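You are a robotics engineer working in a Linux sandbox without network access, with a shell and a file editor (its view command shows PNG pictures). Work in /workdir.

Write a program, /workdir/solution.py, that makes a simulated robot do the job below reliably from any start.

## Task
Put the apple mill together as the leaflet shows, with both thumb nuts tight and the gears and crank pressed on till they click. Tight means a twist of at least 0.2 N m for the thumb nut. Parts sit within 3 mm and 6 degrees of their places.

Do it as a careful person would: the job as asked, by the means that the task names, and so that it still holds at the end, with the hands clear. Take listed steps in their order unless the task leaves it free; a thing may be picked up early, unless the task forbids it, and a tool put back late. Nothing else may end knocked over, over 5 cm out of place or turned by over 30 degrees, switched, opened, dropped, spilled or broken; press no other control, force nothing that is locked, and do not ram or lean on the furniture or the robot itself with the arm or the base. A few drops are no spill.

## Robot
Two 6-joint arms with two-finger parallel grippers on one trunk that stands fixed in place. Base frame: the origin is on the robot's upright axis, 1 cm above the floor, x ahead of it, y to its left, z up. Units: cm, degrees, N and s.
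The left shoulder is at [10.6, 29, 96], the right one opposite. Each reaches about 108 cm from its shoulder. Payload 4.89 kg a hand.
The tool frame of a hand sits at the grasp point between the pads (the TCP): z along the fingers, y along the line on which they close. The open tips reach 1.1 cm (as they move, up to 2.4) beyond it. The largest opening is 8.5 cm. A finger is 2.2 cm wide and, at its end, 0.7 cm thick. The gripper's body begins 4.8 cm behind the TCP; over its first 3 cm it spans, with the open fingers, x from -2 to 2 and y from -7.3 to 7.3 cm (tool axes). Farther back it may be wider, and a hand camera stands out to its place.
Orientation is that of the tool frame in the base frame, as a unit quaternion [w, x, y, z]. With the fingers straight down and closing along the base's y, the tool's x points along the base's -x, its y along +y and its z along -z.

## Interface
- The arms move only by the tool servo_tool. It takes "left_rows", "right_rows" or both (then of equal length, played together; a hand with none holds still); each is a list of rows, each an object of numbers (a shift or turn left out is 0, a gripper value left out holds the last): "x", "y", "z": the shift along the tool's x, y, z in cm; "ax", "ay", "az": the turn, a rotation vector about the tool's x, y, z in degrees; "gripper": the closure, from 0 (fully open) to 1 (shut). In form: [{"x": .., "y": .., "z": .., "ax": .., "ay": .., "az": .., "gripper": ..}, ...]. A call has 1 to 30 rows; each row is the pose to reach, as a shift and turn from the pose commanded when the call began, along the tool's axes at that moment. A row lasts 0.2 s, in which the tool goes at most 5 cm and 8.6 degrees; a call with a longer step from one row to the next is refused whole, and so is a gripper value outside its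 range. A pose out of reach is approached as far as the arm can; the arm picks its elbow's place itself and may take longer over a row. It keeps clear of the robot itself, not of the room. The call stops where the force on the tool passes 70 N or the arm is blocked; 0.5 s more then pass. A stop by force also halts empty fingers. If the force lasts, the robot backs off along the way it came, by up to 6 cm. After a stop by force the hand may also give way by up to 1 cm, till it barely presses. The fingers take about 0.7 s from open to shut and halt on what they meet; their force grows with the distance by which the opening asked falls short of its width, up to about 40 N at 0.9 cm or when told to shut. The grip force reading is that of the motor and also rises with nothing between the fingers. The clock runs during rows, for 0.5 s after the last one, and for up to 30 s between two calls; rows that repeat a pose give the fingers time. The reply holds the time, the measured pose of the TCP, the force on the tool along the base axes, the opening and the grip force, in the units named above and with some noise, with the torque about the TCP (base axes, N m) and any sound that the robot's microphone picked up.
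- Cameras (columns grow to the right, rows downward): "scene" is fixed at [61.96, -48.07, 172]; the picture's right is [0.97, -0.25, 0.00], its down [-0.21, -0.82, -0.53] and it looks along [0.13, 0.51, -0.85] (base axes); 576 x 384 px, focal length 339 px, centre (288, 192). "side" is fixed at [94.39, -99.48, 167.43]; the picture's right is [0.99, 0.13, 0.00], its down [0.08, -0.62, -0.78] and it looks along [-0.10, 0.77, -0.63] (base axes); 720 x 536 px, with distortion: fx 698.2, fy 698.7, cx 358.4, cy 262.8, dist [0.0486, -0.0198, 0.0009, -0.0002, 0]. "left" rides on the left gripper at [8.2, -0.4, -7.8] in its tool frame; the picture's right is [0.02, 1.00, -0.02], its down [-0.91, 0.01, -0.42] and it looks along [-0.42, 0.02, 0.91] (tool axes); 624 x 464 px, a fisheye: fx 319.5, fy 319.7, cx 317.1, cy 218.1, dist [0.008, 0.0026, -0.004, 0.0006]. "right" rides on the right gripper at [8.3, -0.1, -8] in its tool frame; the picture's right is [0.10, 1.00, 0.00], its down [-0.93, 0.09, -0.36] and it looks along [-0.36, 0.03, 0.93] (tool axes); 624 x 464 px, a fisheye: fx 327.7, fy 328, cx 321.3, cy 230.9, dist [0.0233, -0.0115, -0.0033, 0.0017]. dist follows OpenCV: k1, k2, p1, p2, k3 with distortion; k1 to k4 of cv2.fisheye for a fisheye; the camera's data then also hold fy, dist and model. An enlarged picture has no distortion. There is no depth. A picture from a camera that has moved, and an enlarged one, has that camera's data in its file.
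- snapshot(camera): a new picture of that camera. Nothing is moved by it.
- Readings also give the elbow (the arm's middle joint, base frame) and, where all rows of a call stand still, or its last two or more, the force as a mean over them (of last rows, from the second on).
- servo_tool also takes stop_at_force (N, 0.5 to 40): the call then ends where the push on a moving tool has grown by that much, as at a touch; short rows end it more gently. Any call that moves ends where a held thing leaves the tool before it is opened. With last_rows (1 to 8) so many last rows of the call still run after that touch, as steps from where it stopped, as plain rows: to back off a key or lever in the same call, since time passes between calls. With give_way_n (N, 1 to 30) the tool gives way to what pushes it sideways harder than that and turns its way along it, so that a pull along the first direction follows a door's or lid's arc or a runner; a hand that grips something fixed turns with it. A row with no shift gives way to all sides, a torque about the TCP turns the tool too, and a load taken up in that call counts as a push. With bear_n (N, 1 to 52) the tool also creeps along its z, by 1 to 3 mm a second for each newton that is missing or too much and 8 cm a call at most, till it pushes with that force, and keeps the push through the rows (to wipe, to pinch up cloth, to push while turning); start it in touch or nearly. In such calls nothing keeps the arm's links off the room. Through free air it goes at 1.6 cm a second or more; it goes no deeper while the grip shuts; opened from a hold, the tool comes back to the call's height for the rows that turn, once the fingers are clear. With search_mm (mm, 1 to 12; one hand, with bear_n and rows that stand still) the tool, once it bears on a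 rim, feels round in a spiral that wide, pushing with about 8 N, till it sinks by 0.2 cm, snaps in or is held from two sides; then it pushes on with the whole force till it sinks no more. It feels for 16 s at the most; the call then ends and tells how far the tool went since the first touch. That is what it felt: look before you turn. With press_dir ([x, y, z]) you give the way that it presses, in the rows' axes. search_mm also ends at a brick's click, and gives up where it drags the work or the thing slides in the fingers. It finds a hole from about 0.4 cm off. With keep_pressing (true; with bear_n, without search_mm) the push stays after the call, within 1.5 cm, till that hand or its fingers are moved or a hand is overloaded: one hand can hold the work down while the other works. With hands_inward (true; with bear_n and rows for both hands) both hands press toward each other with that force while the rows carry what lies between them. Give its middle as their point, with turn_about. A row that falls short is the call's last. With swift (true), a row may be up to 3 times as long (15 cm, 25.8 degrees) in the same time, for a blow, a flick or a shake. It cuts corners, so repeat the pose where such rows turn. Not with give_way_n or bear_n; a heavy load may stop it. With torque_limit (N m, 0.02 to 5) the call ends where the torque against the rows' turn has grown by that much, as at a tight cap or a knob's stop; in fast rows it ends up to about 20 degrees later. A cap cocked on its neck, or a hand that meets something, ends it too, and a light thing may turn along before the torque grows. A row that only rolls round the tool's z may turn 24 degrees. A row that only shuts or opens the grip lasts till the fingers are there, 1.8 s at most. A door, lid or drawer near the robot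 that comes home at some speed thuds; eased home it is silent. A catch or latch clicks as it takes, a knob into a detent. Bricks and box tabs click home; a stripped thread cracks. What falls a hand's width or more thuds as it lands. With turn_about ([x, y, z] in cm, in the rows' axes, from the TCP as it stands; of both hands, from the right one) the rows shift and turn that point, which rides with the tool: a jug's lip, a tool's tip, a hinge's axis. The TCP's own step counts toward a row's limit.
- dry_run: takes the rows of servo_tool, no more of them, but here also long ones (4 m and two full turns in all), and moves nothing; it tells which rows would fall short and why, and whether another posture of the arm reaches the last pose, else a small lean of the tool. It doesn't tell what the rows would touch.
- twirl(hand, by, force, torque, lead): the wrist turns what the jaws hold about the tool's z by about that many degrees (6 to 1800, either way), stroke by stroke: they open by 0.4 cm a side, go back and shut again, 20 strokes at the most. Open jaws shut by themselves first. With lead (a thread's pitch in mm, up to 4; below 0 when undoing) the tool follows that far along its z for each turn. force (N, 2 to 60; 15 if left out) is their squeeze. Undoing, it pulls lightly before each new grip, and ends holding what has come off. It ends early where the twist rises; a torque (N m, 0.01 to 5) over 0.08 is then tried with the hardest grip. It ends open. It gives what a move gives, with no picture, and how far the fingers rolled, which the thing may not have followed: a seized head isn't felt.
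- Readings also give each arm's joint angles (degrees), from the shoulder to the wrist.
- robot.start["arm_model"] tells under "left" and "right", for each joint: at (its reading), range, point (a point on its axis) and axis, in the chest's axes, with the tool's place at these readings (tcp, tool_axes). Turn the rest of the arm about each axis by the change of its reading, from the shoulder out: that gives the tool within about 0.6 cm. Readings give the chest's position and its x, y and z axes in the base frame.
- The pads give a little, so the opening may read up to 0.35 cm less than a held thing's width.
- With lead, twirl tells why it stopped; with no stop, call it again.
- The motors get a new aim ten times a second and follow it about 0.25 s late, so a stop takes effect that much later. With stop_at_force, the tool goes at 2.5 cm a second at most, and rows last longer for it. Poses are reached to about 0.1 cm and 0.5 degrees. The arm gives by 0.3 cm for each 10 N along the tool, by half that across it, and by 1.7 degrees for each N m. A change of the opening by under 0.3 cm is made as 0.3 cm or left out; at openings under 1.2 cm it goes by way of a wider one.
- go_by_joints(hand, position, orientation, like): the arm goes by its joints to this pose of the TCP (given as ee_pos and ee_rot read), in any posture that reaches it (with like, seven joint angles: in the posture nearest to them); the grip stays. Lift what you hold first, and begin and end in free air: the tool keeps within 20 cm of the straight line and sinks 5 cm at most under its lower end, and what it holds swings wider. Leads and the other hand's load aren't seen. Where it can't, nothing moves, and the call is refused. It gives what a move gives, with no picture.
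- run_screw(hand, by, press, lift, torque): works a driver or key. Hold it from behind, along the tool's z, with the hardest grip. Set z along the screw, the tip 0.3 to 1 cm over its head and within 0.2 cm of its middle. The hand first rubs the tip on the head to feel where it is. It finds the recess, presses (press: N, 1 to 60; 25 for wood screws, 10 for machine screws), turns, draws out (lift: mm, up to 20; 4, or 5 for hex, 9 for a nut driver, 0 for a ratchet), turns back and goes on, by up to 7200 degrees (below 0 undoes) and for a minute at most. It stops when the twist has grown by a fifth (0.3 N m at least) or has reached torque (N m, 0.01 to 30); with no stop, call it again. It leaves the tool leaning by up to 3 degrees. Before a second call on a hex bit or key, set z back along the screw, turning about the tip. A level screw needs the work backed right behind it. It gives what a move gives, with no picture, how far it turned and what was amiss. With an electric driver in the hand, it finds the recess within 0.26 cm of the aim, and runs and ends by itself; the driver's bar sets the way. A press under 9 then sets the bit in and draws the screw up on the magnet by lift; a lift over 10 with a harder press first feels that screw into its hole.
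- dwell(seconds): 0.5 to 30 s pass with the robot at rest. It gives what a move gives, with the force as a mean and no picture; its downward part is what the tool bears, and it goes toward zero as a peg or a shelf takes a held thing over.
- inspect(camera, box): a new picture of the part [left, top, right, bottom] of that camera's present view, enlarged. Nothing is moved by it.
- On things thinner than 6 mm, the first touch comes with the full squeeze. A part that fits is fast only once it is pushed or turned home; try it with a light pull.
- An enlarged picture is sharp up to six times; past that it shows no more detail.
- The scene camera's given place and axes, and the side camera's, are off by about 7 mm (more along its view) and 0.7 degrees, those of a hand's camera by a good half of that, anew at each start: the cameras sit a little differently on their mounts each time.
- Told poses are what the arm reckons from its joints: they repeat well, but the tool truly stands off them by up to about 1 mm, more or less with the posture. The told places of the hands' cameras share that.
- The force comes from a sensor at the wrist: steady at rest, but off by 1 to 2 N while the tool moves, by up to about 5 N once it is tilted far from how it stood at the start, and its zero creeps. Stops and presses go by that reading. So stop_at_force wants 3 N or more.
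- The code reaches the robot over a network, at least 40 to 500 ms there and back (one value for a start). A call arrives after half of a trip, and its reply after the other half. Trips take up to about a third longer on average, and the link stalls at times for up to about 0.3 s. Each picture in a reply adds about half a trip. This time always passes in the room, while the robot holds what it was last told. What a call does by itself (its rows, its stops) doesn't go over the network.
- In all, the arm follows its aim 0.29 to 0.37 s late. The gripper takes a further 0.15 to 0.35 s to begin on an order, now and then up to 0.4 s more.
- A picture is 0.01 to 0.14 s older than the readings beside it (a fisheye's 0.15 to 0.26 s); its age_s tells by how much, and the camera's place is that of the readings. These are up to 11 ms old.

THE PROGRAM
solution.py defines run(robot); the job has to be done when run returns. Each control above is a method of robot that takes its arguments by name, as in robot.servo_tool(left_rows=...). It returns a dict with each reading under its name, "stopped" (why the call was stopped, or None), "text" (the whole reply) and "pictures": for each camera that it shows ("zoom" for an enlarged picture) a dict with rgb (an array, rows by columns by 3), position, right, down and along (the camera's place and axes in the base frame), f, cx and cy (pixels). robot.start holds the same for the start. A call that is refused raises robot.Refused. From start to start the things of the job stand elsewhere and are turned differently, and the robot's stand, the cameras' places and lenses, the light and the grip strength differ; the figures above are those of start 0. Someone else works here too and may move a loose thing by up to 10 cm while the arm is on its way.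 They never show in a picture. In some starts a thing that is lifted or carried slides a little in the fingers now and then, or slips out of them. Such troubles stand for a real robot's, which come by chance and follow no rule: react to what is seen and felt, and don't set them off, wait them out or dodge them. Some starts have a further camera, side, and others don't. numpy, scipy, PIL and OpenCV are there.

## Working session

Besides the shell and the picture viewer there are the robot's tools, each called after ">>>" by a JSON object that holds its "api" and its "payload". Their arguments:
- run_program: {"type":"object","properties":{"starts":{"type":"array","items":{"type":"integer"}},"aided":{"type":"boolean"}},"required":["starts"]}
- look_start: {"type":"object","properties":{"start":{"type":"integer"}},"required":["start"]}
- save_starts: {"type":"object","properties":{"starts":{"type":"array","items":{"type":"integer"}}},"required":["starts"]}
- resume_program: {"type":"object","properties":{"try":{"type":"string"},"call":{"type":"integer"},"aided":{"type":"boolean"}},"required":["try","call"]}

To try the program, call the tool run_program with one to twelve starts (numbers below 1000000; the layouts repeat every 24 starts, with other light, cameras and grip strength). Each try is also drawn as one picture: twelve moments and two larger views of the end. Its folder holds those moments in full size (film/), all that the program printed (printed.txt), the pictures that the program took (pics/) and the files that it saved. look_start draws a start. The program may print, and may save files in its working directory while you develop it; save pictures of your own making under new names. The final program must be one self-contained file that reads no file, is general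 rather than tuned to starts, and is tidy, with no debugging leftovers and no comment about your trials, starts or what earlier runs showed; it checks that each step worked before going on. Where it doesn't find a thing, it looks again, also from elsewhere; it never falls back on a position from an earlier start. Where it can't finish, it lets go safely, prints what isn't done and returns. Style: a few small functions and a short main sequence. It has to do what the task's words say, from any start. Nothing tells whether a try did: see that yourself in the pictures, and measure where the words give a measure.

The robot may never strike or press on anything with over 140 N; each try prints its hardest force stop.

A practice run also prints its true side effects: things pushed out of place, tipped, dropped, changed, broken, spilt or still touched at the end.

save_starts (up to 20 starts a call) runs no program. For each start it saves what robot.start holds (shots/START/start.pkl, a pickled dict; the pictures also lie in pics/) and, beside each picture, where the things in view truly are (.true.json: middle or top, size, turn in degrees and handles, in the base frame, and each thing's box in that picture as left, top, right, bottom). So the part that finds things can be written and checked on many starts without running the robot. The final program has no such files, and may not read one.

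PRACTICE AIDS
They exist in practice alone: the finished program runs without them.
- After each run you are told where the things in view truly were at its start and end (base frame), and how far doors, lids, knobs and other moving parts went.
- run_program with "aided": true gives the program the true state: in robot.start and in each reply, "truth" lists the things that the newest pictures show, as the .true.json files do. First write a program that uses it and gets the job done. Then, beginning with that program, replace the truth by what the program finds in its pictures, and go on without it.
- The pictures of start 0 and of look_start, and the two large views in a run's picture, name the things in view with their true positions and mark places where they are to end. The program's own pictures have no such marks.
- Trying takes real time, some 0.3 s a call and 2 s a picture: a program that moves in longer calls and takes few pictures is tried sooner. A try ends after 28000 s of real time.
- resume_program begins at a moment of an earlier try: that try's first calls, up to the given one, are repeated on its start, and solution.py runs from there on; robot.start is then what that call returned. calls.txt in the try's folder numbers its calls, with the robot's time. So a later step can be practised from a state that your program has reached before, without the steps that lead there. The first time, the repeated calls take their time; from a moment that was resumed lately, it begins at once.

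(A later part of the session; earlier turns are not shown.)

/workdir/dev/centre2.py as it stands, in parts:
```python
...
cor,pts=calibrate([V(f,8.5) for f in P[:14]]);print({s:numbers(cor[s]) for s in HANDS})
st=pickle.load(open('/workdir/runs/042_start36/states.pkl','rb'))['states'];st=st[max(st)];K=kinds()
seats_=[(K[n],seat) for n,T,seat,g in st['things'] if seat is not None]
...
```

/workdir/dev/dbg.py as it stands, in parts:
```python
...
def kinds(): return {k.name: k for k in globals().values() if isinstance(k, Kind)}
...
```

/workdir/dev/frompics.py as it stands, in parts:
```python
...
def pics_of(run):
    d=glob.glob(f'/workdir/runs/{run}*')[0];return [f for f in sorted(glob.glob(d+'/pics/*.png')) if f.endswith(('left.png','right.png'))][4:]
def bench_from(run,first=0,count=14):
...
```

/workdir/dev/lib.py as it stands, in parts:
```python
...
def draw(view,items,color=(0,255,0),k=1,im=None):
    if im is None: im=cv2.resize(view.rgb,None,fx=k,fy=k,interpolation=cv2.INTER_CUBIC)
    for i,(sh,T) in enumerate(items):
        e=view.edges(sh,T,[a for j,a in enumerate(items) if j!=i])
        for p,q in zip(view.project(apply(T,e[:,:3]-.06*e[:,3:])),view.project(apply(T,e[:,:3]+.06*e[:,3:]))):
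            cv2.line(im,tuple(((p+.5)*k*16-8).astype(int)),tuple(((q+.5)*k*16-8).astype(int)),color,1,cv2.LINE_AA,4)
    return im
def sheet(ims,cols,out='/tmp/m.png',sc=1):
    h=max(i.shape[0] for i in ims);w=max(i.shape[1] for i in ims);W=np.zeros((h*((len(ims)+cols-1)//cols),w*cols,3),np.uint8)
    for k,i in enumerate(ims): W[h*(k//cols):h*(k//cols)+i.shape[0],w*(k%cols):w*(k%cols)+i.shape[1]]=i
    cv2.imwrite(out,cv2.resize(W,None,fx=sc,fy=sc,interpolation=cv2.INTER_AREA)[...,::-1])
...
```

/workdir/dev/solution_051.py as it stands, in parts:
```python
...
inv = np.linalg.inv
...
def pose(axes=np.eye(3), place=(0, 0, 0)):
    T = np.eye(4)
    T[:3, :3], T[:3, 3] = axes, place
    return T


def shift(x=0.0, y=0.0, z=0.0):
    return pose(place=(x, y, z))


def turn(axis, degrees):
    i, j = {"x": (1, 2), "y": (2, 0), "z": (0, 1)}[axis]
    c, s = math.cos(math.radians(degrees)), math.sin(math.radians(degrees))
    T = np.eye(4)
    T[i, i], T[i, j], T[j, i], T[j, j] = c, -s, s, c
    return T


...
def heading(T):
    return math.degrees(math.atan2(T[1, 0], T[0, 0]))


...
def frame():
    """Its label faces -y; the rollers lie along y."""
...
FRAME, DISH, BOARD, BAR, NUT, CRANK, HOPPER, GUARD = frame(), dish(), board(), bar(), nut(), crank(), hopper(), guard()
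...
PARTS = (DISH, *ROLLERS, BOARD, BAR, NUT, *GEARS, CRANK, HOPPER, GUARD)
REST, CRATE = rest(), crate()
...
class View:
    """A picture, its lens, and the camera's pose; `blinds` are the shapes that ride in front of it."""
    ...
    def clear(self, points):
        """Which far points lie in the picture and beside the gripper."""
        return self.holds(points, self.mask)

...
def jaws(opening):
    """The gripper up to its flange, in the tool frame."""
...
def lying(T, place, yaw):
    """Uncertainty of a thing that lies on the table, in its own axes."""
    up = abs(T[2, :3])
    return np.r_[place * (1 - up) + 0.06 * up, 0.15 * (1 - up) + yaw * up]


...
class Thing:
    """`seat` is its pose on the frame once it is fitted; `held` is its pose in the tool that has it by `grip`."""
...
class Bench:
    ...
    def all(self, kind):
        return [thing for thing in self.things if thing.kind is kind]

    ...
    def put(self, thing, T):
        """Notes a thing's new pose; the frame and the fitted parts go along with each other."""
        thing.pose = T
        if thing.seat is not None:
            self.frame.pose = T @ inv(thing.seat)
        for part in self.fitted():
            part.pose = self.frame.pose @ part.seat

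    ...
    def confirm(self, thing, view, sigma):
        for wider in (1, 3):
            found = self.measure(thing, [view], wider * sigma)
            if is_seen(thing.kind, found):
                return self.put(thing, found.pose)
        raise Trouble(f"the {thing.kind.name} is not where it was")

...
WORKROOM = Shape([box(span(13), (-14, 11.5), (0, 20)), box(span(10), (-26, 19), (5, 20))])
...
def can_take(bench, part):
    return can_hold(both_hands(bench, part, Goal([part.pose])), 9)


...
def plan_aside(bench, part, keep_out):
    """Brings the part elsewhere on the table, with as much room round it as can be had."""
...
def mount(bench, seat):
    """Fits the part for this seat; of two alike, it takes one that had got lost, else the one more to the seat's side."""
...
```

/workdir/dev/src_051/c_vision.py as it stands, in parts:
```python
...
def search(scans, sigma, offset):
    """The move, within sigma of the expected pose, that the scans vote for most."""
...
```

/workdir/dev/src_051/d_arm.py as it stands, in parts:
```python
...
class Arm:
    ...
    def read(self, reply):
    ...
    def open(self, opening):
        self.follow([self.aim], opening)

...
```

```bash
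cd /workdir; ls runs/051_start205/pics/*.png | xargs -n1 basename | tr '\n' ' ' | sed 's/.png//g; s/_left/l/g; s/_right/r/g' | cut -c600-1100; echo; ls runs/051_start200/pics/*.png | xargs -n1 basename | tail -200 | tr '\n' ' ' | sed 's/.png//g; s/_left/l/g; s/_right/r/g'; cat > solution.py <<'EOF'
def run(robot):
    s = robot.start
    h = min(("left", "right"), key=lambda h: s[h + "_ee_pos"][2])
    def show(s): print(h, s[h + "_ee_pos"], s[h + "_contact_force"], s[h + "_gripper_width"], s.get("stopped"), [l for l in s["text"].split("\n") if not l.startswith(("left_", "right_", "chest"))])
    show(s)
    for torque in (0.35, 0.35, 0.35, 0.35, 0.3, 0.25):
        show(robot.twirl(hand=h, by=1800, torque=torque, lead=1.25))
EOF
```

```text
422r 424r 426r 444r 446r 448r 450r 452r 454r 456r 458r 460r 463l 465l 467l 469l 471l 474l 476l 479r 488r 490r 492r 494r 496r 499r 501r 503r 505r 508l 510l 512l 514l 516l 518l 520l 524r 533r 535r 537r 539r 541r 543r 545r 547r 549r 552l 554l 556l 558l 560l 563l 565l 568r 577r 579r 581r 583r 586r 588r 590r 592r 594r 597l 599l 601l 603l 605l 607l 609l 613r 622r 624r 626r 628r 630r 632r 634r 636r 638r 641l 643l 645l 647l 649l 651l 653l 657r 666r 668r 670r 672r 674r 676r 678r 680r 682r 685l 687l 689l 6

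232l 235l 237l 248l 250l 257l 259l 262l 330l 333l 335l 341l 343l 345l 348l 351l 357l 359l 361l 363l 365l 368l 370l 377l 379l 381l 384l 386l 392l 395l 397l 400l 403r 409r 411r 414r 417r 419r 425r 427r 429r 432r 435l 442l 444l 446l 459l 462r 468r 471r 473r 475r 488r 491l 497l 503l 505l 507l 509l 516l 519r 525r 530r 535l 541l 546l 548l 550l 553l 562l 566r 573r 578r 582l 588l 593l 595l 597l 605l 608l 614l 616l 621l 624l 626l 636r 638r 640r 643r 645r 647r 649r 652l 654l 656l 658l 660l 662l 664l 666l 669l 672l 674l 685r 687r 689r 691r 693r 695r 697r 699r 703l 705l 707l 709l 711l 713l 715l 717l 720l 723r 725r 727r 729r 731r 733r 735r 738l 740l 742l 744l 746l 748l 750l 753l 756l 760r 762r 764r 766r 768r 770r 772r 775l 777l 779l 781l 783l 785l 787l 790l 793l 796r 798r 800r 802r 804r 807r 809r 812l 814l 816l 818l 820l 822l 824l 827l 830l 833r 835r 837r 839r 841r 843r 845r 848l 850l 852l 854l 857l 859l 861l 864l 867l 870r 872r 874r 876r 878r 880r 882r 885l 887l 889l 891l 893l 895l 897l 900l 903l 
```

>>> {"api": "resume_program", "payload": {"try": "051_start205", "call": 383}}

```text
start 205: the program ran to its end; ended at 1280 s after 6 calls; force stops 0; side effects: none; picture: runs/052_start205/film.png
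truly, at the start (base frame, cm): mill frame middle [95.0, -30.4, 81.6], turned 90.0 degrees; pulp dish middle [77.9, -8.6, 76.7], turned -88.0 degrees; long roller middle [83.8, -56.7, 78.5], turned -89.0 degrees; short roller middle [84.7, -47.6, 78.5], turned -89.0 degrees; scraper board middle [80.7, 4.6, 78.8], turned -87.0 degrees; bearing bar middle [87.8, -78.1, 75.1], turned 129.0 degrees; scraper board middle [84.5, 11.0, 78.8], turned -91.0 degrees; bearing bar middle [69.7, -74.9, 75.1], turned -93.0 degrees; hopper middle [103.3, -0.4, 78.7], turned -144.0 degrees; finger guard middle [94.5, 16.9, 75.6], turned -37.0 degrees; large gear middle [69.2, -26.7, 75.9], turned -172.0 degrees; small gear middle [64.4, -51.8, 75.9], turned -80.0 degrees; crank middle [94.1, -67.7, 75.7], turned 1.0 degrees; thumb nut middle [74.7, -19.0, 75.5], turned -122.0 degrees; thumb nut middle [59.5, -70.9, 75.5], turned 154.0 degrees
truly, at the end (base frame, cm): mill frame middle [77.0, -28.4, 81.6], turned 0.0 degrees; pulp dish middle [77.0, -27.1, 78.1], turned 180.0 degrees; long roller middle [79.9, -28.8, 86.0], turned 0.0 degrees; short roller middle [74.2, -27.6, 86.0], turned 0.0 degrees; scraper board middle [83.6, -27.2, 86.8], turned 180.0 degrees; bearing bar middle [77.0, -34.2, 87.2], turned 180.0 degrees; scraper board middle [70.4, -27.1, 86.8], turned 180.0 degrees; bearing bar middle [77.1, -20.0, 87.2], turned 180.0 degrees; hopper middle [102.0, -21.0, 78.7], turned -89.0 degrees; finger guard middle [94.5, 16.9, 75.6], turned -37.0 degrees; large gear middle [96.1, 32.9, 75.9], turned -112.0 degrees; small gear middle [64.4, -51.8, 75.9], turned -80.0 degrees; crank middle [94.1, -67.7, 75.7], turned 1.0 degrees; thumb nut middle [77.0, -20.0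, 88.8], turned -175.0 degrees; thumb nut middle [77.0, -34.2, 88.8], turned 156.0 degrees; roller rest middle [85.3, -52.2, 76.6], turned -89.0 degrees
right [77.19, -20.07, 91.59] [0.7, 0.0, 0.0] 3.6 None ['clock: 1076.7', "right joints allow a turn about the tool's z of: [60.0, -280.0]"]
right [77.1, -20.03, 91.36] [0.7, 0.0, -0.3] 4.2 None ['clock: 1141.8', 'fingers rolled: 940.0', 'strokes: 6']
right [77.05, -20.04, 91.16] [1.1, -0.1, -0.7] 4.2 None ['clock: 1206.9', 'fingers rolled: 900.0', 'strokes: 6']
right [77.05, -20.03, 91.15] [0.6, -0.2, -0.5] 4.2 the twist at the wrist rose to the torque asked for ['clock: 1242.1', 'fingers rolled: 202.0', 'strokes: 4', 'stopped: the twist at the wrist rose to the torque asked for']
right [77.05, -20.04, 91.16] [0.7, 0.1, -0.1] 4.2 the twist at the wrist rose to the torque asked for ['clock: 1254.8', 'fingers rolled: 0.0', 'strokes: 2', 'stopped: the twist at the wrist rose to the torque asked for']
right [77.05, -20.05, 91.16] [1.0, -0.2, -0.2] 4.2 the twist at the wrist rose to the torque asked for ['clock: 1267.6', 'fingers rolled: 0.0', 'strokes: 2', 'stopped: the twist at the wrist rose to the torque asked for']
right [77.06, -20.05, 91.16] [1.0, -0.3, -0.6] 4.2 the twist at the wrist rose to the torque asked for ['clock: 1280.3', 'fingers rolled: 0.0', 'strokes: 2', 'stopped: the twist at the wrist rose to the torque asked for']
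```

```bash
cd /workdir; cp dev/solution_051.py solution.py; sed -n 1,175p src/h_plan.py
```

```text
# ---------------------------------------------------------------- choosing arms, grips and places

BACK, PLAY, RELEASE = 9.0, 1.6, 0.8
STOPOVER, STALLED = 7.0, 20.0  # The costs of putting a part down on its way, and of a grip that got the frame stuck.

# One arm takes a part at `start` and brings it to `end`; `direct` is False if that is only a stopover.
Plan = namedtuple("Plan", "cost arm part grip start end direct")
NO_PLAN = Plan(np.inf, *[None] * 6)

# Poses that will do for a part, the way by which it leaves them, the hands that may be used,
# how far it is turned on there, and whether it takes a firm grip.
Goal = namedtuple("Goal", "poses way hands twist firm", defaults=[3 * UP, HANDS, 0, False])

# The room that the mill takes up while it is built, and the room that the hands need round it.
MILL = Kind("mill", Shape([box(span(11), (-12, 9.5), (0, 1.8)), box(span(8.2), (-11, 8), (1.8, 16.7)),
                           box(span(3.5), (8, 9.65), span(0.6, AXLE_HEIGHT))]))
BASE = Shape(MILL.shape.solids[:1])
BALL = Shape(lathe((-5.5, 4), (-3, 6), (3, 6), (5.5, 4)))
WORKROOM = Shape([box(span(13), (-14, 11.5), (0, 20)), box(span(10), (-26, 19), (5, 20))])


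class Holds:
    """The ways for an arm to hold a part at a goal; the fingers open by `play` there."""

    def __init__(self, bench, arm, part, goal, play=PLAY):
        self.bench, self.arm, self.part, self.way, self.play, self.judged = bench, arm, part, goal.way, play, {}
        self.poses = (np.array(goal.poses)[:, None] @ part.kind.alike).reshape(-1, 4, 4)
        tools = self.poses @ np.array([grip.pose for grip in part.kind.grips])[:, None]
        lean = np.degrees(np.arccos(np.clip(-tools[..., 2, 2], -1, 1)))
        costs = np.where((lean < (3 if goal.twist else 72)) & (arm.side in goal.hands), (lean / 30) ** 2, np.inf)
        onward = [tools @ turn("z", angle) for angle in range(0, goal.twist + 1, 20)]
        costs += np.max([strain(arm.side, T) for T in (tools @ shift(z=-BACK), shift(*goal.way) @ tools, *onward)], 0)
        costs[[goal.firm and grip.rough for grip in part.kind.grips]] = np.inf
        self.bounds = dict(zip(part.kind.grips, costs))

    def is_hemmed_in(self, grip, P):
        """Whether the part lies under the loose hopper's rim, or would be turned against something by the grip."""
        others = [thing for thing in self.bench.things if thing is not self.part and self.part.kind is not FRAME]
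        gripped = P @ grip.pose @ inv(grip.shut.pose)
        passes = [(shift(z=6) @ gripped, thing) for thing in others if thing.kind is HOPPER and thing.seat is None]
        passes += [(gripped, thing) for thing in others if grip.shut is not grip]
        return any(gap(self.part.shape, T, thing.shape, thing.pose) < 0.2 for T, thing in passes)

    def crowding(self, grip, P):
        """How near the hand comes to other things there: 0 if far, infinite if it might touch."""
        T, wide, least = P @ grip.pose, grip.mouth + self.play, 1.0
        if gap(self.arm.housing, T, self.part.shape, P) < 0.5 or self.is_hemmed_in(grip, P):
            return np.inf
        out = shift(*self.way) @ T
        held = [T, shift(*self.way / 3) @ T, out] + [raised(self.arm.side, out, out[2, 3] + rise) for rise in (4, 8)]
        stations = [(T @ shift(z=-back), wide) for back in (0, 2, 5, BACK)] + [(U, grip.width) for U in held if U is not None]
        for U, opening in stations:
            least = min(least, self.bench.room(self.arm, U, opening, self.part, alone=True))
            if least < 0.15:
                return np.inf
        rolls = posture(self.arm.side, np.array([U for U, _ in stations]))[:, 5]
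        return 4 * (1 - least) ** 2 if np.ptp(rolls) < 90 else np.inf

    def best(self, grip):
        """The cost and the part's pose for the best use of one grip."""
        if grip not in self.judged:
            best, bounds = (np.inf, None), self.bounds[grip]
            for p in np.argsort(bounds):
                if bounds[p] >= best[0] - 0.2:
                    break
                best = min(best, (bounds[p] + self.crowding(grip, self.poses[p]), self.poses[p]), key=first)
            self.judged[grip] = best
        return self.judged[grip]


def best_carry(takes, puts):
    """The best hand and grip with which to both take a part and put it down."""
    best = NO_PLAN
    options = [(take.bounds[grip].min() + put.bounds[grip.shut].min() + grip.cost, grip, take, put)
               for take, put in zip(takes, puts) for grip in take.bounds]
    for bound, grip, take, put in sorted(options, key=first):
        if bound >= best.cost - 0.2:
            break
        cost, start = take.best(grip)
        if cost < best.cost:
            more, end = put.best(grip.shut)
            best = min(best, Plan(cost + more + grip.cost, take.arm, take.part, grip, start, end, True), key=first)
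    return best


def free_spots(bench, part, middle, keep_out=(), room=2.0, falls=False):
    """Poses on the table, near `middle` and away from the edge first, where the part has room round and above it."""
    grid = np.mgrid[48:105:3, -75:76:3].reshape(2, -1).T
    stances = [T for T in part.kind.stances + part.kind.falls * falls if apply(T, part.shape.corners)[:, 2].min() < 0.2]
    random, others, used = np.random.default_rng(0), [*bench.besides(part), *keep_out], set()
    edginess = norm(bench.inland(np.c_[grid, np.zeros(len(grid))]), axis=1)
    for x, y in grid[np.argsort(norm(grid - middle, axis=1) + 3 * edginess)]:
        if any(math.dist((x, y), place) < 5 for place in used):
            continue
        site = shift(x, y, bench.table) @ turn("z", random.uniform(0, 60))
        for T in (site @ turn("z", yaw) @ S for S in stances for yaw in np.arange(0, part.kind.period(S), 60)):
            if on_table(bench.tabletop, apply(T, part.shape.corners), 3) \
                    and all(gap(part.shape, shift(z=z) @ T, *other, room) >= room for z in (0, 5, 10) for other in others):
                used.add((x, y))
                yield T


def both_hands(bench, part, goal, play=PLAY):
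    return [Holds(bench, arm, part, goal, play) for arm in bench.arms]


def can_hold(hands, most=np.inf):
    return any(holds.best(grip)[0] < most for holds in hands for grip in holds.bounds)


def can_take(bench, part):
    return can_hold(both_hands(bench, part, Goal([part.pose])), 9)


def plan_carry(bench, part, goal):
    """Brings the part to the goal, or else to the first of one or two stopovers on the table."""
    takes, puts = both_hands(bench, part, Goal([part.pose])), both_hands(bench, part, goal, RELEASE)
    best, reached, leading = best_carry(takes, puts), [], []
    spots = free_spots(bench, part, (68, 0.3 * goal.poses[0][1, 3]), falls=part.has_fallen())
    for count, spot in zip(range(200 * (can_hold(takes) and can_hold(puts))), spots):
        if best.cost < STOPOVER + 2 + count / 6:
            break
        there = both_hands(bench, part, Goal([spot]))
        leg, onward = best_carry(takes, there)._replace(direct=False), best_carry(there, puts).cost
        best = min(best, leg._replace(cost=leg.cost + STOPOVER + onward), key=first)
        reached.append((leg.cost, there, leg))
        leading.append((onward, there))
    for (cost, here, leg), (onward, there) in itertools.product(sorted(reached, key=first)[:40], sorted(leading, key=first)[:10]):
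        cost += 2 * STOPOVER + onward
        if cost < best.cost - STOPOVER:
            best = min(best, leg._replace(cost=cost + best_carry(here, there).cost), key=first)
    return best


def plan_aside(bench, part, keep_out):
    """Brings the part elsewhere on the table, with as much room round it as can be had."""
    plan = NO_PLAN
    for room in (8, 4, 2, 1.2):
        spots = list(itertools.islice(free_spots(bench, part, (70, part.pose[1, 3]), keep_out, room), 30))
        plan = min(plan, plan_carry(bench, part, Goal(spots)) if spots else NO_PLAN, key=first)
        if plan.cost < STOPOVER:
            break
    return plan


def rear_arm(bench, F):
    """The arm on the side to which the frame turns its back."""
    return bench.arms[int(F[1, 1] < 0)]


def plan_prop(bench, F, x, alone=False):
    """A pose for the shut fingers 1 cm behind the back wall, under the shaft at x."""
    arm, tips, options = rear_arm(bench, F), box(span(PAD / 2), span(0.75), span(0, tip_reach(0))).low, []
    for swing, lean, roll in itertools.product(range(-60, 61, 10), (50, 35, 65), range(0, 360, 30)):
        T = turn("z", swing) @ turn("x", -lean) @ DOWN @ turn("z", roll)
        ends = apply(T, tips)
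        T = F @ shift(x - ends[:, 0].mean(), WALL + 1.9 - ends[:, 1].min(), 7.5 - ends[:, 2].mean()) @ T
        options.append((strain(arm.side, T) + (swing / 30) ** 2 + 0.3 * (roll % 90 > 0), T))
    return next((T for cost, T in sorted(options, key=first) if cost < 9
                 and all(bench.room(arm, U, 0, alone=alone) > 0.9 for U in (T, T @ shift(z=-4)))), None)


class Ways:
    """The best ways for the frame over the table, from where it stands to each pose of a grid.

    A way costs by its length, by how near it passes things, and by the loose parts that must be moved out of it."""

    def __init__(self, bench, stays=None):
        frame, middle = bench.frame, shift(*BASE.middle[:2])
        grid = np.array([[[shift(x, y)] for y in range(-56, 57, 2)] for x in range(-44, 15, 2)])
        grid = grid @ frame.pose @ middle @ turns("z", 48) @ inv(middle)
        self.poses, nodes = grid.reshape(-1, 4, 4), np.arange(grid.size // 16).reshape(grid.shape[:3])
        self.start = abs(self.poses - frame.pose).sum((1, 2)).argmin()
        self.things = [thing for thing in bench.things if thing is not frame]
        self.room = np.array([self.gaps([(thing.shape, thing.pose)]) - 2 * (thing.kind is LEAFLET) for thing in self.things])
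```

>>> {"api": "save_starts", "payload": {"starts": [200,205]}}

```text
shots/200: start.pkl, pics/000_scene.true.json, pics/000_right.true.json, pics/000_left.true.json, pics/000_side.true.json
shots/205: start.pkl, pics/000_scene.true.json, pics/000_right.true.json, pics/000_left.true.json, pics/000_side.true.json
```

```bash
cd /workdir; python3 - <<'EOF'
import glob,re,numpy as np
out=[]
for f in sorted(glob.glob('runs/0[234]*/log.txt')):
    L=open(f).read().split('\n');prev=None;cur=None
    for l in L:
        m=re.search(r'#\d+ [lr] (twirl)? *\d+ .*at \[(.*?)\] err (\[.*?\])?',l)
        r=re.search(r'fingers rolled: ([\d.]+)',l)
        if r and cur: cur[3]+=float(r[1])
        if not m: continue
        z=float(m[2].split()[2])
        if m[1]:
            if not cur: cur=[prev[0],z,prev[1],0]
            cur[1]=z
        else:
            if cur: out.append((round(cur[0]-cur[1],2),cur[2],cur[3]));cur=None
            prev=(z,float(m[3][1:-1].split()[2]) if m[3] else 0)
o=np.array(out);print(len(o));print('sank',np.sort(o[:,0]));print('z err of the slide',np.sort(o[:,1]));print('rolled',np.sort(o[:,2]))
EOF
P=runs/051_start200/pics; python3 mont.py /tmp/m.png 3 0.85 $P/669_left.png $P/672_left.png $P/674_left.png $P/717_left.png $P/720_left.png $P/753_left.png $P/756_left.png $P/900_left.png $P/903_left.png; sed -n 1,110p src/b_parts.py; grep -n "def rest" -A12 src/b_parts.py
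```

```text
53
sank [0.26 0.34 0.38 0.38 0.39 0.39 0.4  0.41 0.42 0.43 0.43 0.45 0.46 0.46
 0.46 0.47 0.47 0.48 0.49 0.5  0.5  0.51 0.51 0.52 0.52 0.53 0.53 0.53
 0.54 0.54 0.55 0.56 0.56 0.56 0.57 0.58 0.58 0.59 0.59 0.59 0.6  0.61
 0.63 0.63 0.65 0.67 0.68 0.68 0.68 0.69 0.7  0.75 0.78]
z err of the slide [-0.07 -0.06 -0.06 -0.06 -0.05 -0.05 -0.04 -0.04 -0.04 -0.04 -0.04 -0.03
 -0.03 -0.03 -0.03 -0.03 -0.03 -0.03 -0.03 -0.02 -0.02 -0.02 -0.02 -0.02
 -0.02 -0.02 -0.02 -0.02 -0.02 -0.02 -0.01 -0.01 -0.01 -0.    0.    0.
 -0.   -0.    0.   -0.   -0.   -0.   -0.    0.01  0.01  0.01  0.01  0.01
  0.02  0.03  0.04  0.05  0.06]
rolled [1997. 1997. 1997. 2002. 2002. 2007. 2007. 2008. 2018. 2030. 2030. 2031.
 2040. 2040. 2041. 2044. 2044. 2045. 2046. 2046. 2046. 2046. 2047. 2047.
 2048. 2048. 2048. 2049. 2050. 2050. 2050. 2050. 2050. 2050. 2051. 2051.
 2051. 2051. 2051. 2051. 2054. 2055. 2056. 2057. 2058. 2058. 2059. 2059.
 2060. 2080. 2123. 2137. 2270.]
# ---------------------------------------------------------------- the parts and how to hold them

WIDEST, PAD, ROUGH = 8.53, 2.2, 6


def tip_reach(opening):
    """How far the finger tips stand out beyond the TCP."""
    return 1.1 + 5.7 * (math.sqrt(1 - ((opening / 2 - 0.52) / 5.7) ** 2) - 0.756)


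class Grip:
    """The tool's pose in the part's frame, the width between the pads, and how much less good this grip is.

    A rough grip serves to shift a part on the table or to turn it over, but not to fit it.
    The pads meet the part at the opening `mouth`; `shut` is the grip that they have once they are shut."""

    def __init__(self, pose, width, cost):
        self.pose, self.width, self.cost, self.rough = pose, width, cost, cost >= ROUGH
        self.mouth, self.shut = width, self


def pinches(site, width, tilts, cost=0.0):
    """Grips whose pads reach down to the site and close along its y, leaning about that line."""
    grips = []
    for tilt in tilts:
        corner = -np.sign(tilt) * PAD / 2
        T = site @ DOWN @ shift(corner * max(-1, 1 - abs(tilt) / 45)) @ turn("y", tilt)
        T = T @ shift(-corner, 0, -tip_reach(width))
        grips += [Grip(T @ turn("z", flip), width, cost) for flip in (0, 180)]
    return grips


def skew_pinches(sites, width, height):
    """Leaning grips for a long part that lies far off and across the arm; they turn it into line with the pads."""
    square = [grip for site in sites for grip in pinches(site, width, SLANTS, ROUGH)]
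    yield from square
    for yaw in (-40, -30, -20, 20, 30, 40):
        cos, sin = abs(turn("z", yaw)[:2, 0])
        skew = [grip for site in sites for grip in pinches(site @ turn("z", yaw), width, SLANTS, ROUGH + (yaw / 20) ** 2)]
        for grip, shut in zip(skew, square):
            grip.mouth, grip.shut = (width + 1.3 * height * sin) / cos, shut
            yield grip


def turns(axis, count):
    return [turn(axis, 360 * k / count) for k in range(count)]


class Kind:
    """A sort of part: `alike` are the turns that leave it as it is, `stances` the ways it is laid on the table,
    `falls` the other ways in which it can come to rest, and `close_up` the shape to measure it by in the hand."""

    def __init__(self, name, shape, alike=turns("z", 2), stances=(np.eye(4),), grips=(), count=1, falls=(), close_up=None):
        self.name, self.shape, self.stances, self.grips, self.count = name, shape, list(stances), grips, count
        self.alike, self.close_up = np.array(alike), close_up or shape
        self.falls = [shift(z=-apply(T, shape.corners)[:, 2].min()) @ T for T in falls]

    def period(self, stance):
        """The least turn on the table after which it looks the same."""
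        return 360 / sum((stance @ self.alike @ inv(stance))[:, 2, 2] > 0.999)


TILTS, STEEP_TILTS, SLANTS = range(-50, 51, 10), range(-60, 61, 10), (-50, -35, 35, 50)
ACROSS, ON_SIDE, ON_END = turn("z", 90), turn("x", 90), turn("y", 90)
WALL, WALL_TOP, AXLE, AXLE_HEIGHT, HOPPER_HEIGHT = 7.1, 12.15, 2.9, 11.47, 14.48


def frame():
    """Its label faces -y; the rollers lie along y."""
    wall = span(0.9, WALL)
    half = [box(span(2.25), wall, (1.8, WALL_TOP)), box((5.87, 11), span(4.85), (1.45, 1.8))]
    half += placed(shift(0, WALL), lathe((WALL_TOP, 0.4), (14.15, 0.4), (14.3, 0.3)))
    for s in SIDES:
        for x0, x1, top in ((2.25, 3.55, 10.87), (3.55, 6.07, WALL_TOP), (6.07, 7.13, 8.05), (7.13, 8.2, WALL_TOP)):
            half.append(box((s * x0, s * x1), wall, (1.8, top)))
        half.append(box((s * 6.07, s * 7.13), (6.65, 8), (8.05, WALL_TOP)))
        half += placed(shift(s * 4.8, WALL), lathe((WALL_TOP, 0.28), (12.55, 0.28), (12.98, 0.15)))
    base = [box(span(11), y, z) for y, z in (((-12, 9.5), (0, 1.45)), ((-12, -4.85), (1.45, 1.8)),
                                             ((4.85, 9.5), (1.45, 1.8)))]
    label = apply(shift(y=-8.02) @ turn("x", 90), box(span(3.53), (3.5, 5.37), (0, 0)).low)
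    grips = [g for s in SIDES for g in pinches(shift(0, s * WALL, 9.9), 1.8, range(-30, 31, 15), max(s, 0))]
    return Kind("frame", Shape(twice(half) + base, loop(label, 0.4)), [np.eye(4)], grips=grips)


def dish():
    def outline(inset):
        corners = [np.array([5.05 * sx, 4.05 * sy, 0]) + circle(0.7 - inset, 8)[(2 * k + n) % 8]
                   for k, (sx, sy) in enumerate(((1, 1), (-1, 1), (-1, -1), (1, -1))) for n in range(3)]
        return np.array(corners)

    outer, inner = outline(0), outline(0.28)
    walls = [prism(np.array([outer[k - 1], outer[k], inner[k], inner[k - 1]])[:, :2], (0.3, 4.45)) for k in range(12)]
    grips = [g for y in (-1.5, 0, 1.5) for g in pinches(shift(5.61, y, 2.2) @ ACROSS, 0.28, TILTS, abs(y) / 3)]
    grips += pinches(shift(0, 4.61, 2.2), 0.28, TILTS)
    return Kind("pulp dish", Shape(walls + [prism(outer[:, :2], (0, 0.3))]), grips=grips, falls=[ON_SIDE, ON_END])


def roller(name, *tip, count=1):
    """It lies along y, with its long end toward -y."""
    profile = [(-9.65, 0.6), (-6.1, 0.6), (-6.1, 0.73), (-5.86, 1.0), (-4.17, 1.0), (-4.17, 2.68)]
    profile += [(-z, radius) for z, radius in profile[:0:-1]] + list(tip)
    grips = [g for tilt in TILTS for g in pinches(ACROSS @ turn("y", tilt) @ shift(z=(tilt / 80) ** 2 - 1.2), 5.3, [0])]
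    stances = [shift(z=height) for height in (4.0, 2.68)]
    return Kind(name, Shape(placed(turn("x", 90), lathe(*profile))), turns("y", 48), stances, grips, count)


def board():
    """In the hand it is seen edge on, so there its corners count for more than their length."""
    thick = span(0.5)
    solids = [box(thick, span(6.59), (0, 4.05)), box(thick, span(6), (4.05, 7.82)), box(span(0.9), span(4), (0, 0.6))]
200:def rest():
201-    spans = ((-7, -5.2, 4.08), (-5.2, -3.8, 3.4), (-3.8, 3.8, 4.08), (3.8, 5.2, 3.4), (5.2, 7, 4.08))
202-    wall = [box((x0, x1), (6.5, 7.7), (0.45, top)) for x0, x1, top in spans]
203-    return Kind("roller rest", Shape([box(span(7), span(8), (0, 0.45))] + twice(wall)))
204-
205-
206-def crate():
207-    mouth = box(span(12.2), span(8.2), (6.4, 6.4)).low
208-    return Kind("apple crate", Shape([box(span(12.9), span(8.9), (0, 6.4))], loop(mouth, 0.8), 0.8))
209-
210-
211-FRAME, DISH, BOARD, BAR, NUT, CRANK, HOPPER, GUARD = frame(), dish(), board(), bar(), nut(), crank(), hopper(), guard()
212-ROLLER = roller("roller", (9.65, 0.6), count=2)
```

View /tmp/m.png

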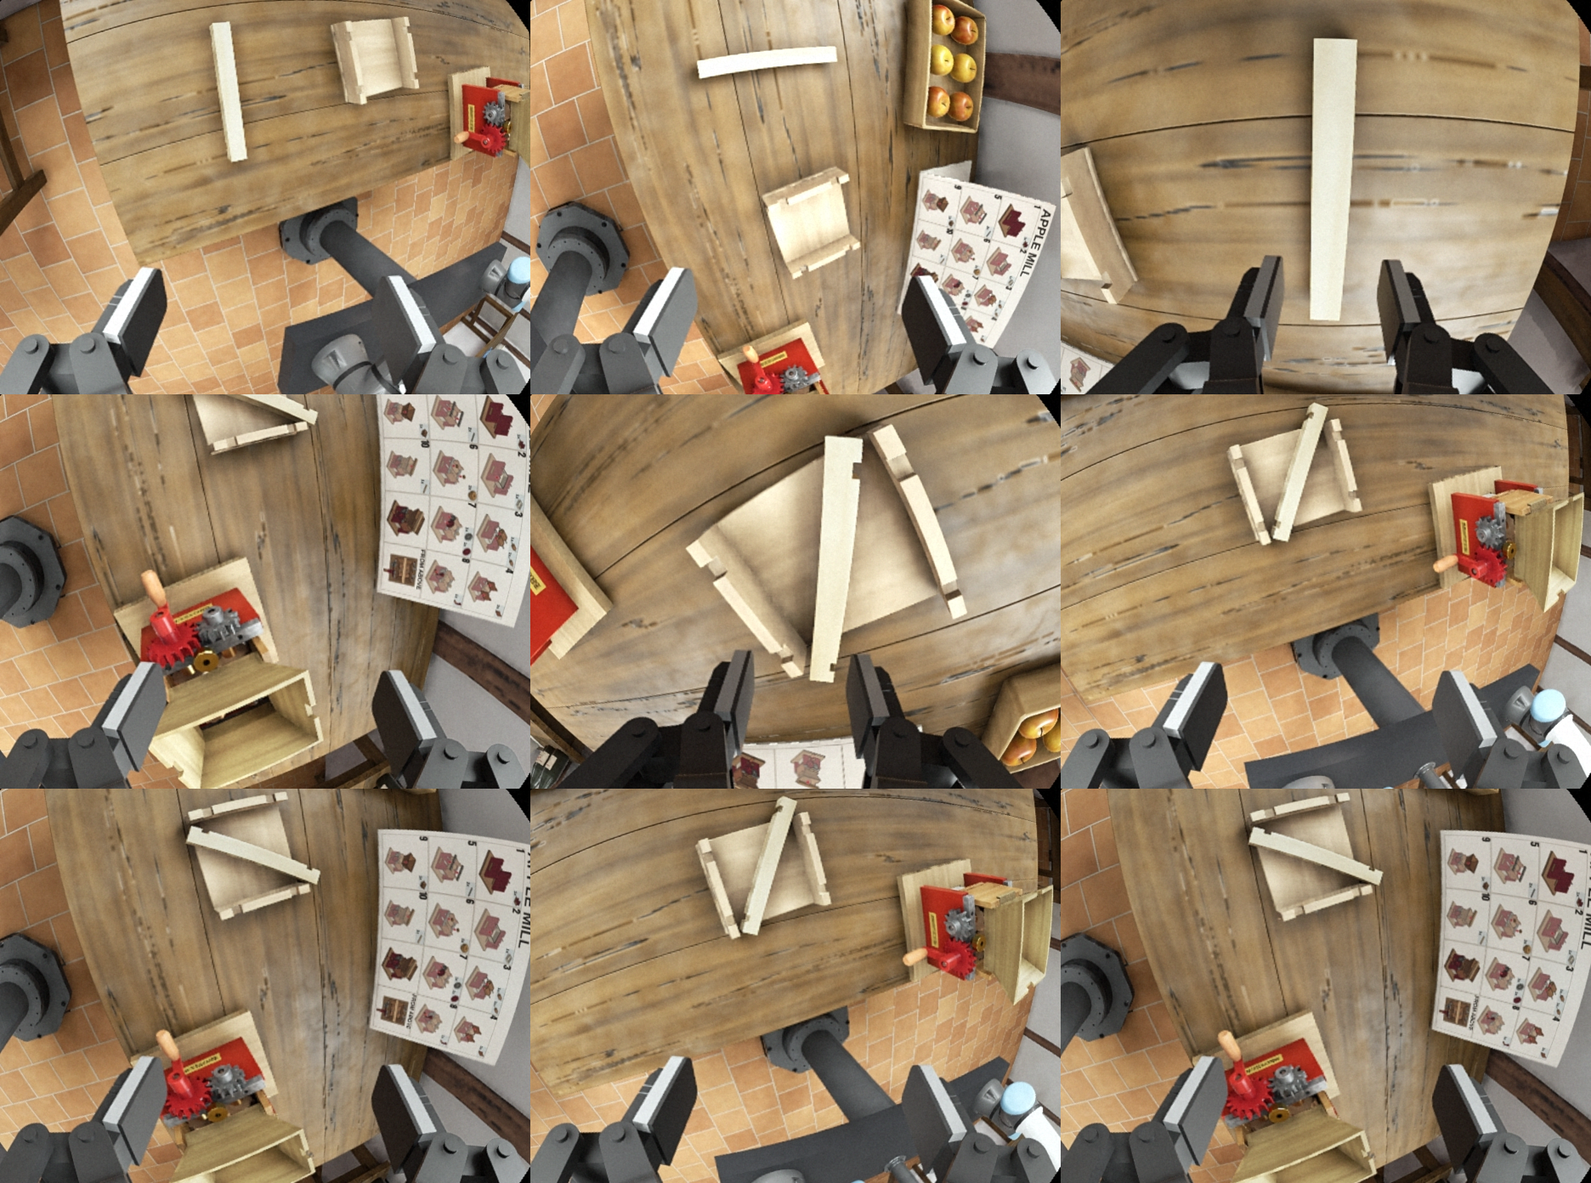

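```bash
cd /workdir; md5sum solution.py dev/solution_051.py; cat > dev/g200.py <<'EOF'
__name__='x'
exec(open('/workdir/dev/frompics.py').read())
run='051_start200';d='/workdir/runs/'+run+'/pics/'
b=bench_from(run)
print([(t.kind.name,t.pose[:3,3].round(1).tolist(),round(heading(t.pose))) for t in b.things if t.kind in (REST,GUARD,CRATE)],b.table)
st=pickle.load(open('/workdir/runs/042_start36/states.pkl','rb'))['states'];st=st[max(st)];K=kinds()
g=b.all(GUARD)[0];b.things=[t for t in b.things if t.kind not in PARTS]+[g]
for n,T,seat,_ in st['things']:
    if seat is not None and K[n] is not GUARD: t=Thing(K[n],T);t.seat=seat;b.things.append(t)
b.put(b.frame,shift(70.5,2.0,b.table)@turn('z',-162))
def V(f,w=8.5):
    p=json.load(open(f[:-3]+'json'));p['rgb']=cv2.imread(f)[...,::-1].copy();a=b.arms['right' in f[-12:]]
    return View(p,a.correction,[(jaws(w),inv(a.mount@a.correction))],a.side)
def show(): print([(t.kind.name,t.pose[:3,3].round(1).tolist(),round(heading(t.pose)),t.pose[2,:3].round(2).tolist()) for t in b.things if t.kind in (REST,GUARD)],[(t.kind.name) for t in b.lost],flush=True)
def survey(lo,hi):
    vs=[V(f) for f in sorted(glob.glob(d+'*.png')) if lo<=int(os.path.basename(f)[:3])<=hi];b.tour=lambda:vs
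    CANDS.clear()
    try: b.survey()
    except Trouble as e: print(e)
    show();ims.append(draw(vs[-1],[(t.shape,t.pose) for t in b.things if t.kind in (REST,GUARD)]))
    for k in ('finger guard','roller rest'): print('  ',k,[(round(m,2),round(f.score,2),f.count,f.pose[:3,3].round(1).tolist(),f.pose[2,:3].round(1).tolist()) for m,f in CANDS.get(k,[])[:4]])
ims=[]
b.handled=g;survey(685,717)
g=b.handled=b.all(GUARD)[0];v=V(d+'720_left.png',3.8)
try: b.confirm(g,v,lying(g.pose,0.3,15/g.shape.radius));print('confirmed')
except Trouble as e: print(e)
ims.append(draw(v,[(t.shape,t.pose) for t in b.things if t.kind in (REST,GUARD)]))
for lo,hi in ((723,756),(760,793)):
    survey(lo,hi);g=b.all(GUARD)[0];print('can take',can_take(b,g),plan_aside(b,g,[(WORKROOM,b.frame.pose)]).cost)
sheet(ims,2)
EOF
time python3 dev/g200.py
```

```text
8e9fea4b646cf02ff93d36d9ce594bc0  solution.py
8e9fea4b646cf02ff93d36d9ce594bc0  dev/solution_051.py
[('finger guard', [69.1, 68.6, 74.2], 4), ('roller rest', [76.7, 41.8, 74.3], 17), ('apple crate', [103.7, 72.1, 74.1], 90)] 74.16869875997375
the finger guard is not to be seen
[('roller rest', [76.7, 41.8, 74.3], 17, [0.0, 0.0, 1.0])] ['finger guard']
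   finger guard [(0.47, 0.38, 716, [68.4, 56.7, 78.3], [-0.1, -0.1, 1.0]), (0.46, 0.38, 694, [68.4, 56.5, 77.5], [0.0, -0.2, 1.0]), (0.46, 0.37, 718, [68.5, 56.6, 78.3], [-0.0, -0.1, 1.0]), (0.45, 0.37, 722, [68.5, 56.6, 78.3], [-0.0, -0.1, 1.0])]
   roller rest []Traceback (most recent call last):
  File "/workdir/dev/g200.py", line 24, in <module>
    g=b.handled=b.all(GUARD)[0];v=V(d+'720_left.png',3.8)
                ~~~~~~~~~~~~^^^
IndexError: list index out of range

real	0m52.864s
user	1m20.914s
sys	0m0.420s
```

View /tmp/m.png

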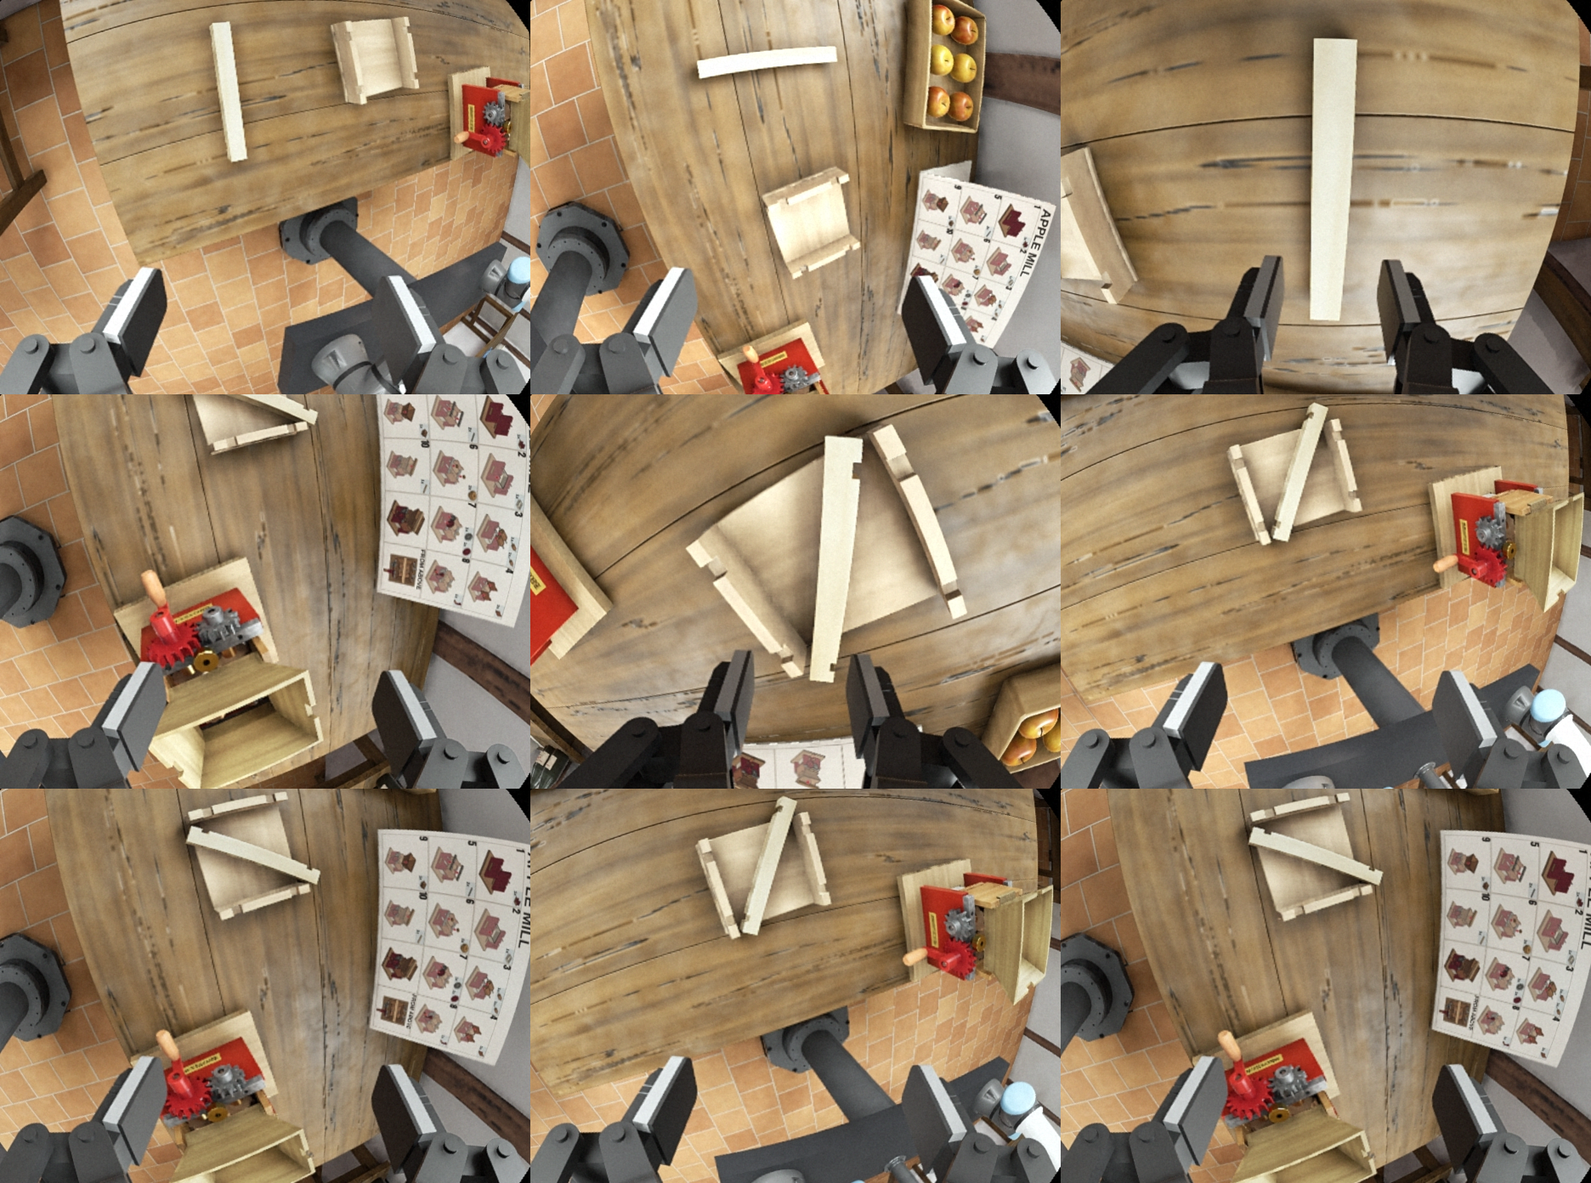

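```bash
cd /workdir; sed -i 's/^b.handled=g;survey(685,717)/g.pose=shift(76,48,100)@turn("z",-10);b.handled=g;survey(685,717)/; s/^sheet(ims,2)/sheet(ims,2,sc=.8);checkpoint(b,"x");pickle.dump(STATES[0],open("\/workdir\/dev\/g200.pkl","wb"))/' dev/g200.py; python3 dev/g200.py; grep -n "^def perches" -A26 src/f_find.py | cut -d- -f2-; grep -n "^def is_propped" -A5 src/f_find.py | cut -d- -f2-;  grep -hE "^def (merit|evidence|lying)" -A4 src/*.py
```

```text
[('finger guard', [69.1, 68.6, 74.2], 4), ('roller rest', [76.7, 41.8, 74.3], 17), ('apple crate', [103.7, 72.1, 74.1], 90)] 74.16869875997375
[('roller rest', [76.7, 41.8, 74.3], 17, [0.0, 0.0, 1.0]), ('finger guard', [77.6, 40.5, 76.1], 164, [-0.04, 1.0, -0.02])] ['finger guard']
   finger guard [(2.03, 0.78, 807, [77.9, 41.4, 74.9], [-0.0, 0.1, 1.0]), (2.01, 0.77, 803, [77.9, 41.4, 74.9], [-0.0, 0.1, 1.0]), (2.01, 0.77, 801, [77.9, 41.4, 74.9], [-0.0, 0.1, 1.0]), (1.98, 0.75, 904, [78.3, 42.6, 75.9], [0.0, 1.0, 0.0])]
   roller rest []
confirmed
[('roller rest', [76.7, 41.8, 74.3], 17, [0.0, 0.0, 1.0]), ('finger guard', [78.2, 41.3, 74.2], 163, [-0.0, -0.0, 1.0])] ['finger guard', 'finger guard']
   finger guard [(2.04, 0.71, 373, [78.2, 41.3, 74.2], [-0.0, -0.0, 1.0]), (1.87, 0.72, 896, [78.3, 42.6, 76.1], [0.0, 1.0, 0.0]), (1.87, 0.72, 896, [78.3, 42.6, 76.1], [0.0, 1.0, 0.0]), (1.86, 0.72, 896, [78.3, 42.6, 76.1], [0.0, 1.0, 0.0])]
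   roller rest []
can take False inf
[('roller rest', [76.7, 41.8, 74.3], 17, [0.0, 0.0, 1.0]), ('finger guard', [78.2, 41.3, 74.2], 163, [-0.0, -0.0, 1.0])] ['finger guard', 'finger guard']
   finger guard []
   roller rest []
can take False inf
107:def perches(kind, top, last, others):
    """The likeliest poses for a part that has come to lie on other things, under or near its last pose."""
    place, shape = apply(last, kind.shape.middle)[:2], kind.shape
    patch = TopView(top.views, place - 20, place + 20, top.table)
    corners = np.vstack([apply(T, other.corners) for other, T in others if other is not LEAFLET.shape])
    tallest = corners[(abs(corners[:, :2] - place) < 20).all(1), 2].max(initial=top.table) - top.table

    def rests(T):
        return is_propped(shape, shift(z=-0.7) @ T, others) and is_free(shape, shift(z=1) @ T, others)

    leans = [np.eye(4)] + [turn(axis, 38 * s) for axis in "xy" for s in SIDES]
    rankings = [[shift(z=-depth) @ last @ shift(*shape.middle) @ lean @ shift(*-shape.middle)
                 for depth in np.arange(last[2, 3] - top.table, 0, -0.7)] for lean in leans]
    for stance in kind.stances + kind.falls:
        guesses = [guess for lift in np.arange(0.5, tallest + 0.5) for guess in patch.match(kind, shift(z=lift) @ stance)]
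        rankings.append([T for _, T in sorted(guesses, key=first, reverse=True)])
    return [T for ranking in rankings for T in itertools.islice(filter(rests, ranking), 10)]


def tell_rollers(views, kinds, poses, others):
    """Which kind of roller lies at each of the poses, and which way it points, as (kind, pose)."""
    others = [*others, *((ROLLER.shape, T @ shift(z=-0.3)) for T in poses)]

    @lru_cache(None)
    def likeness(kind, number, angle):
        T, total = poses[number] @ turn("z", angle), 0.0
        for view in best_views(views, kind.shape, T, 6):
103:def is_propped(shape, T, others):
    return any(gap(shape, T, other, P) < 0.4 for other, P in others if other not in (LEAFLET.shape, CRATE.shape))


def perches(kind, top, last, others):
    """The likeliest poses for a part that has come to lie on other things, under or near its last pose."""
def lying(T, place, yaw):
    """Uncertainty of a thing that lies on the table, in its own axes."""
    up = abs(T[2, :3])
    return np.r_[place * (1 - up) + 0.06 * up, 0.15 * (1 - up) + yaw * up]

--
def evidence(found):
    return (found.score - 0.25) * found.count


def merit(found):
    return (found.score - 0.25) * found.count ** 0.25


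def is_free(shape, T, others):
```

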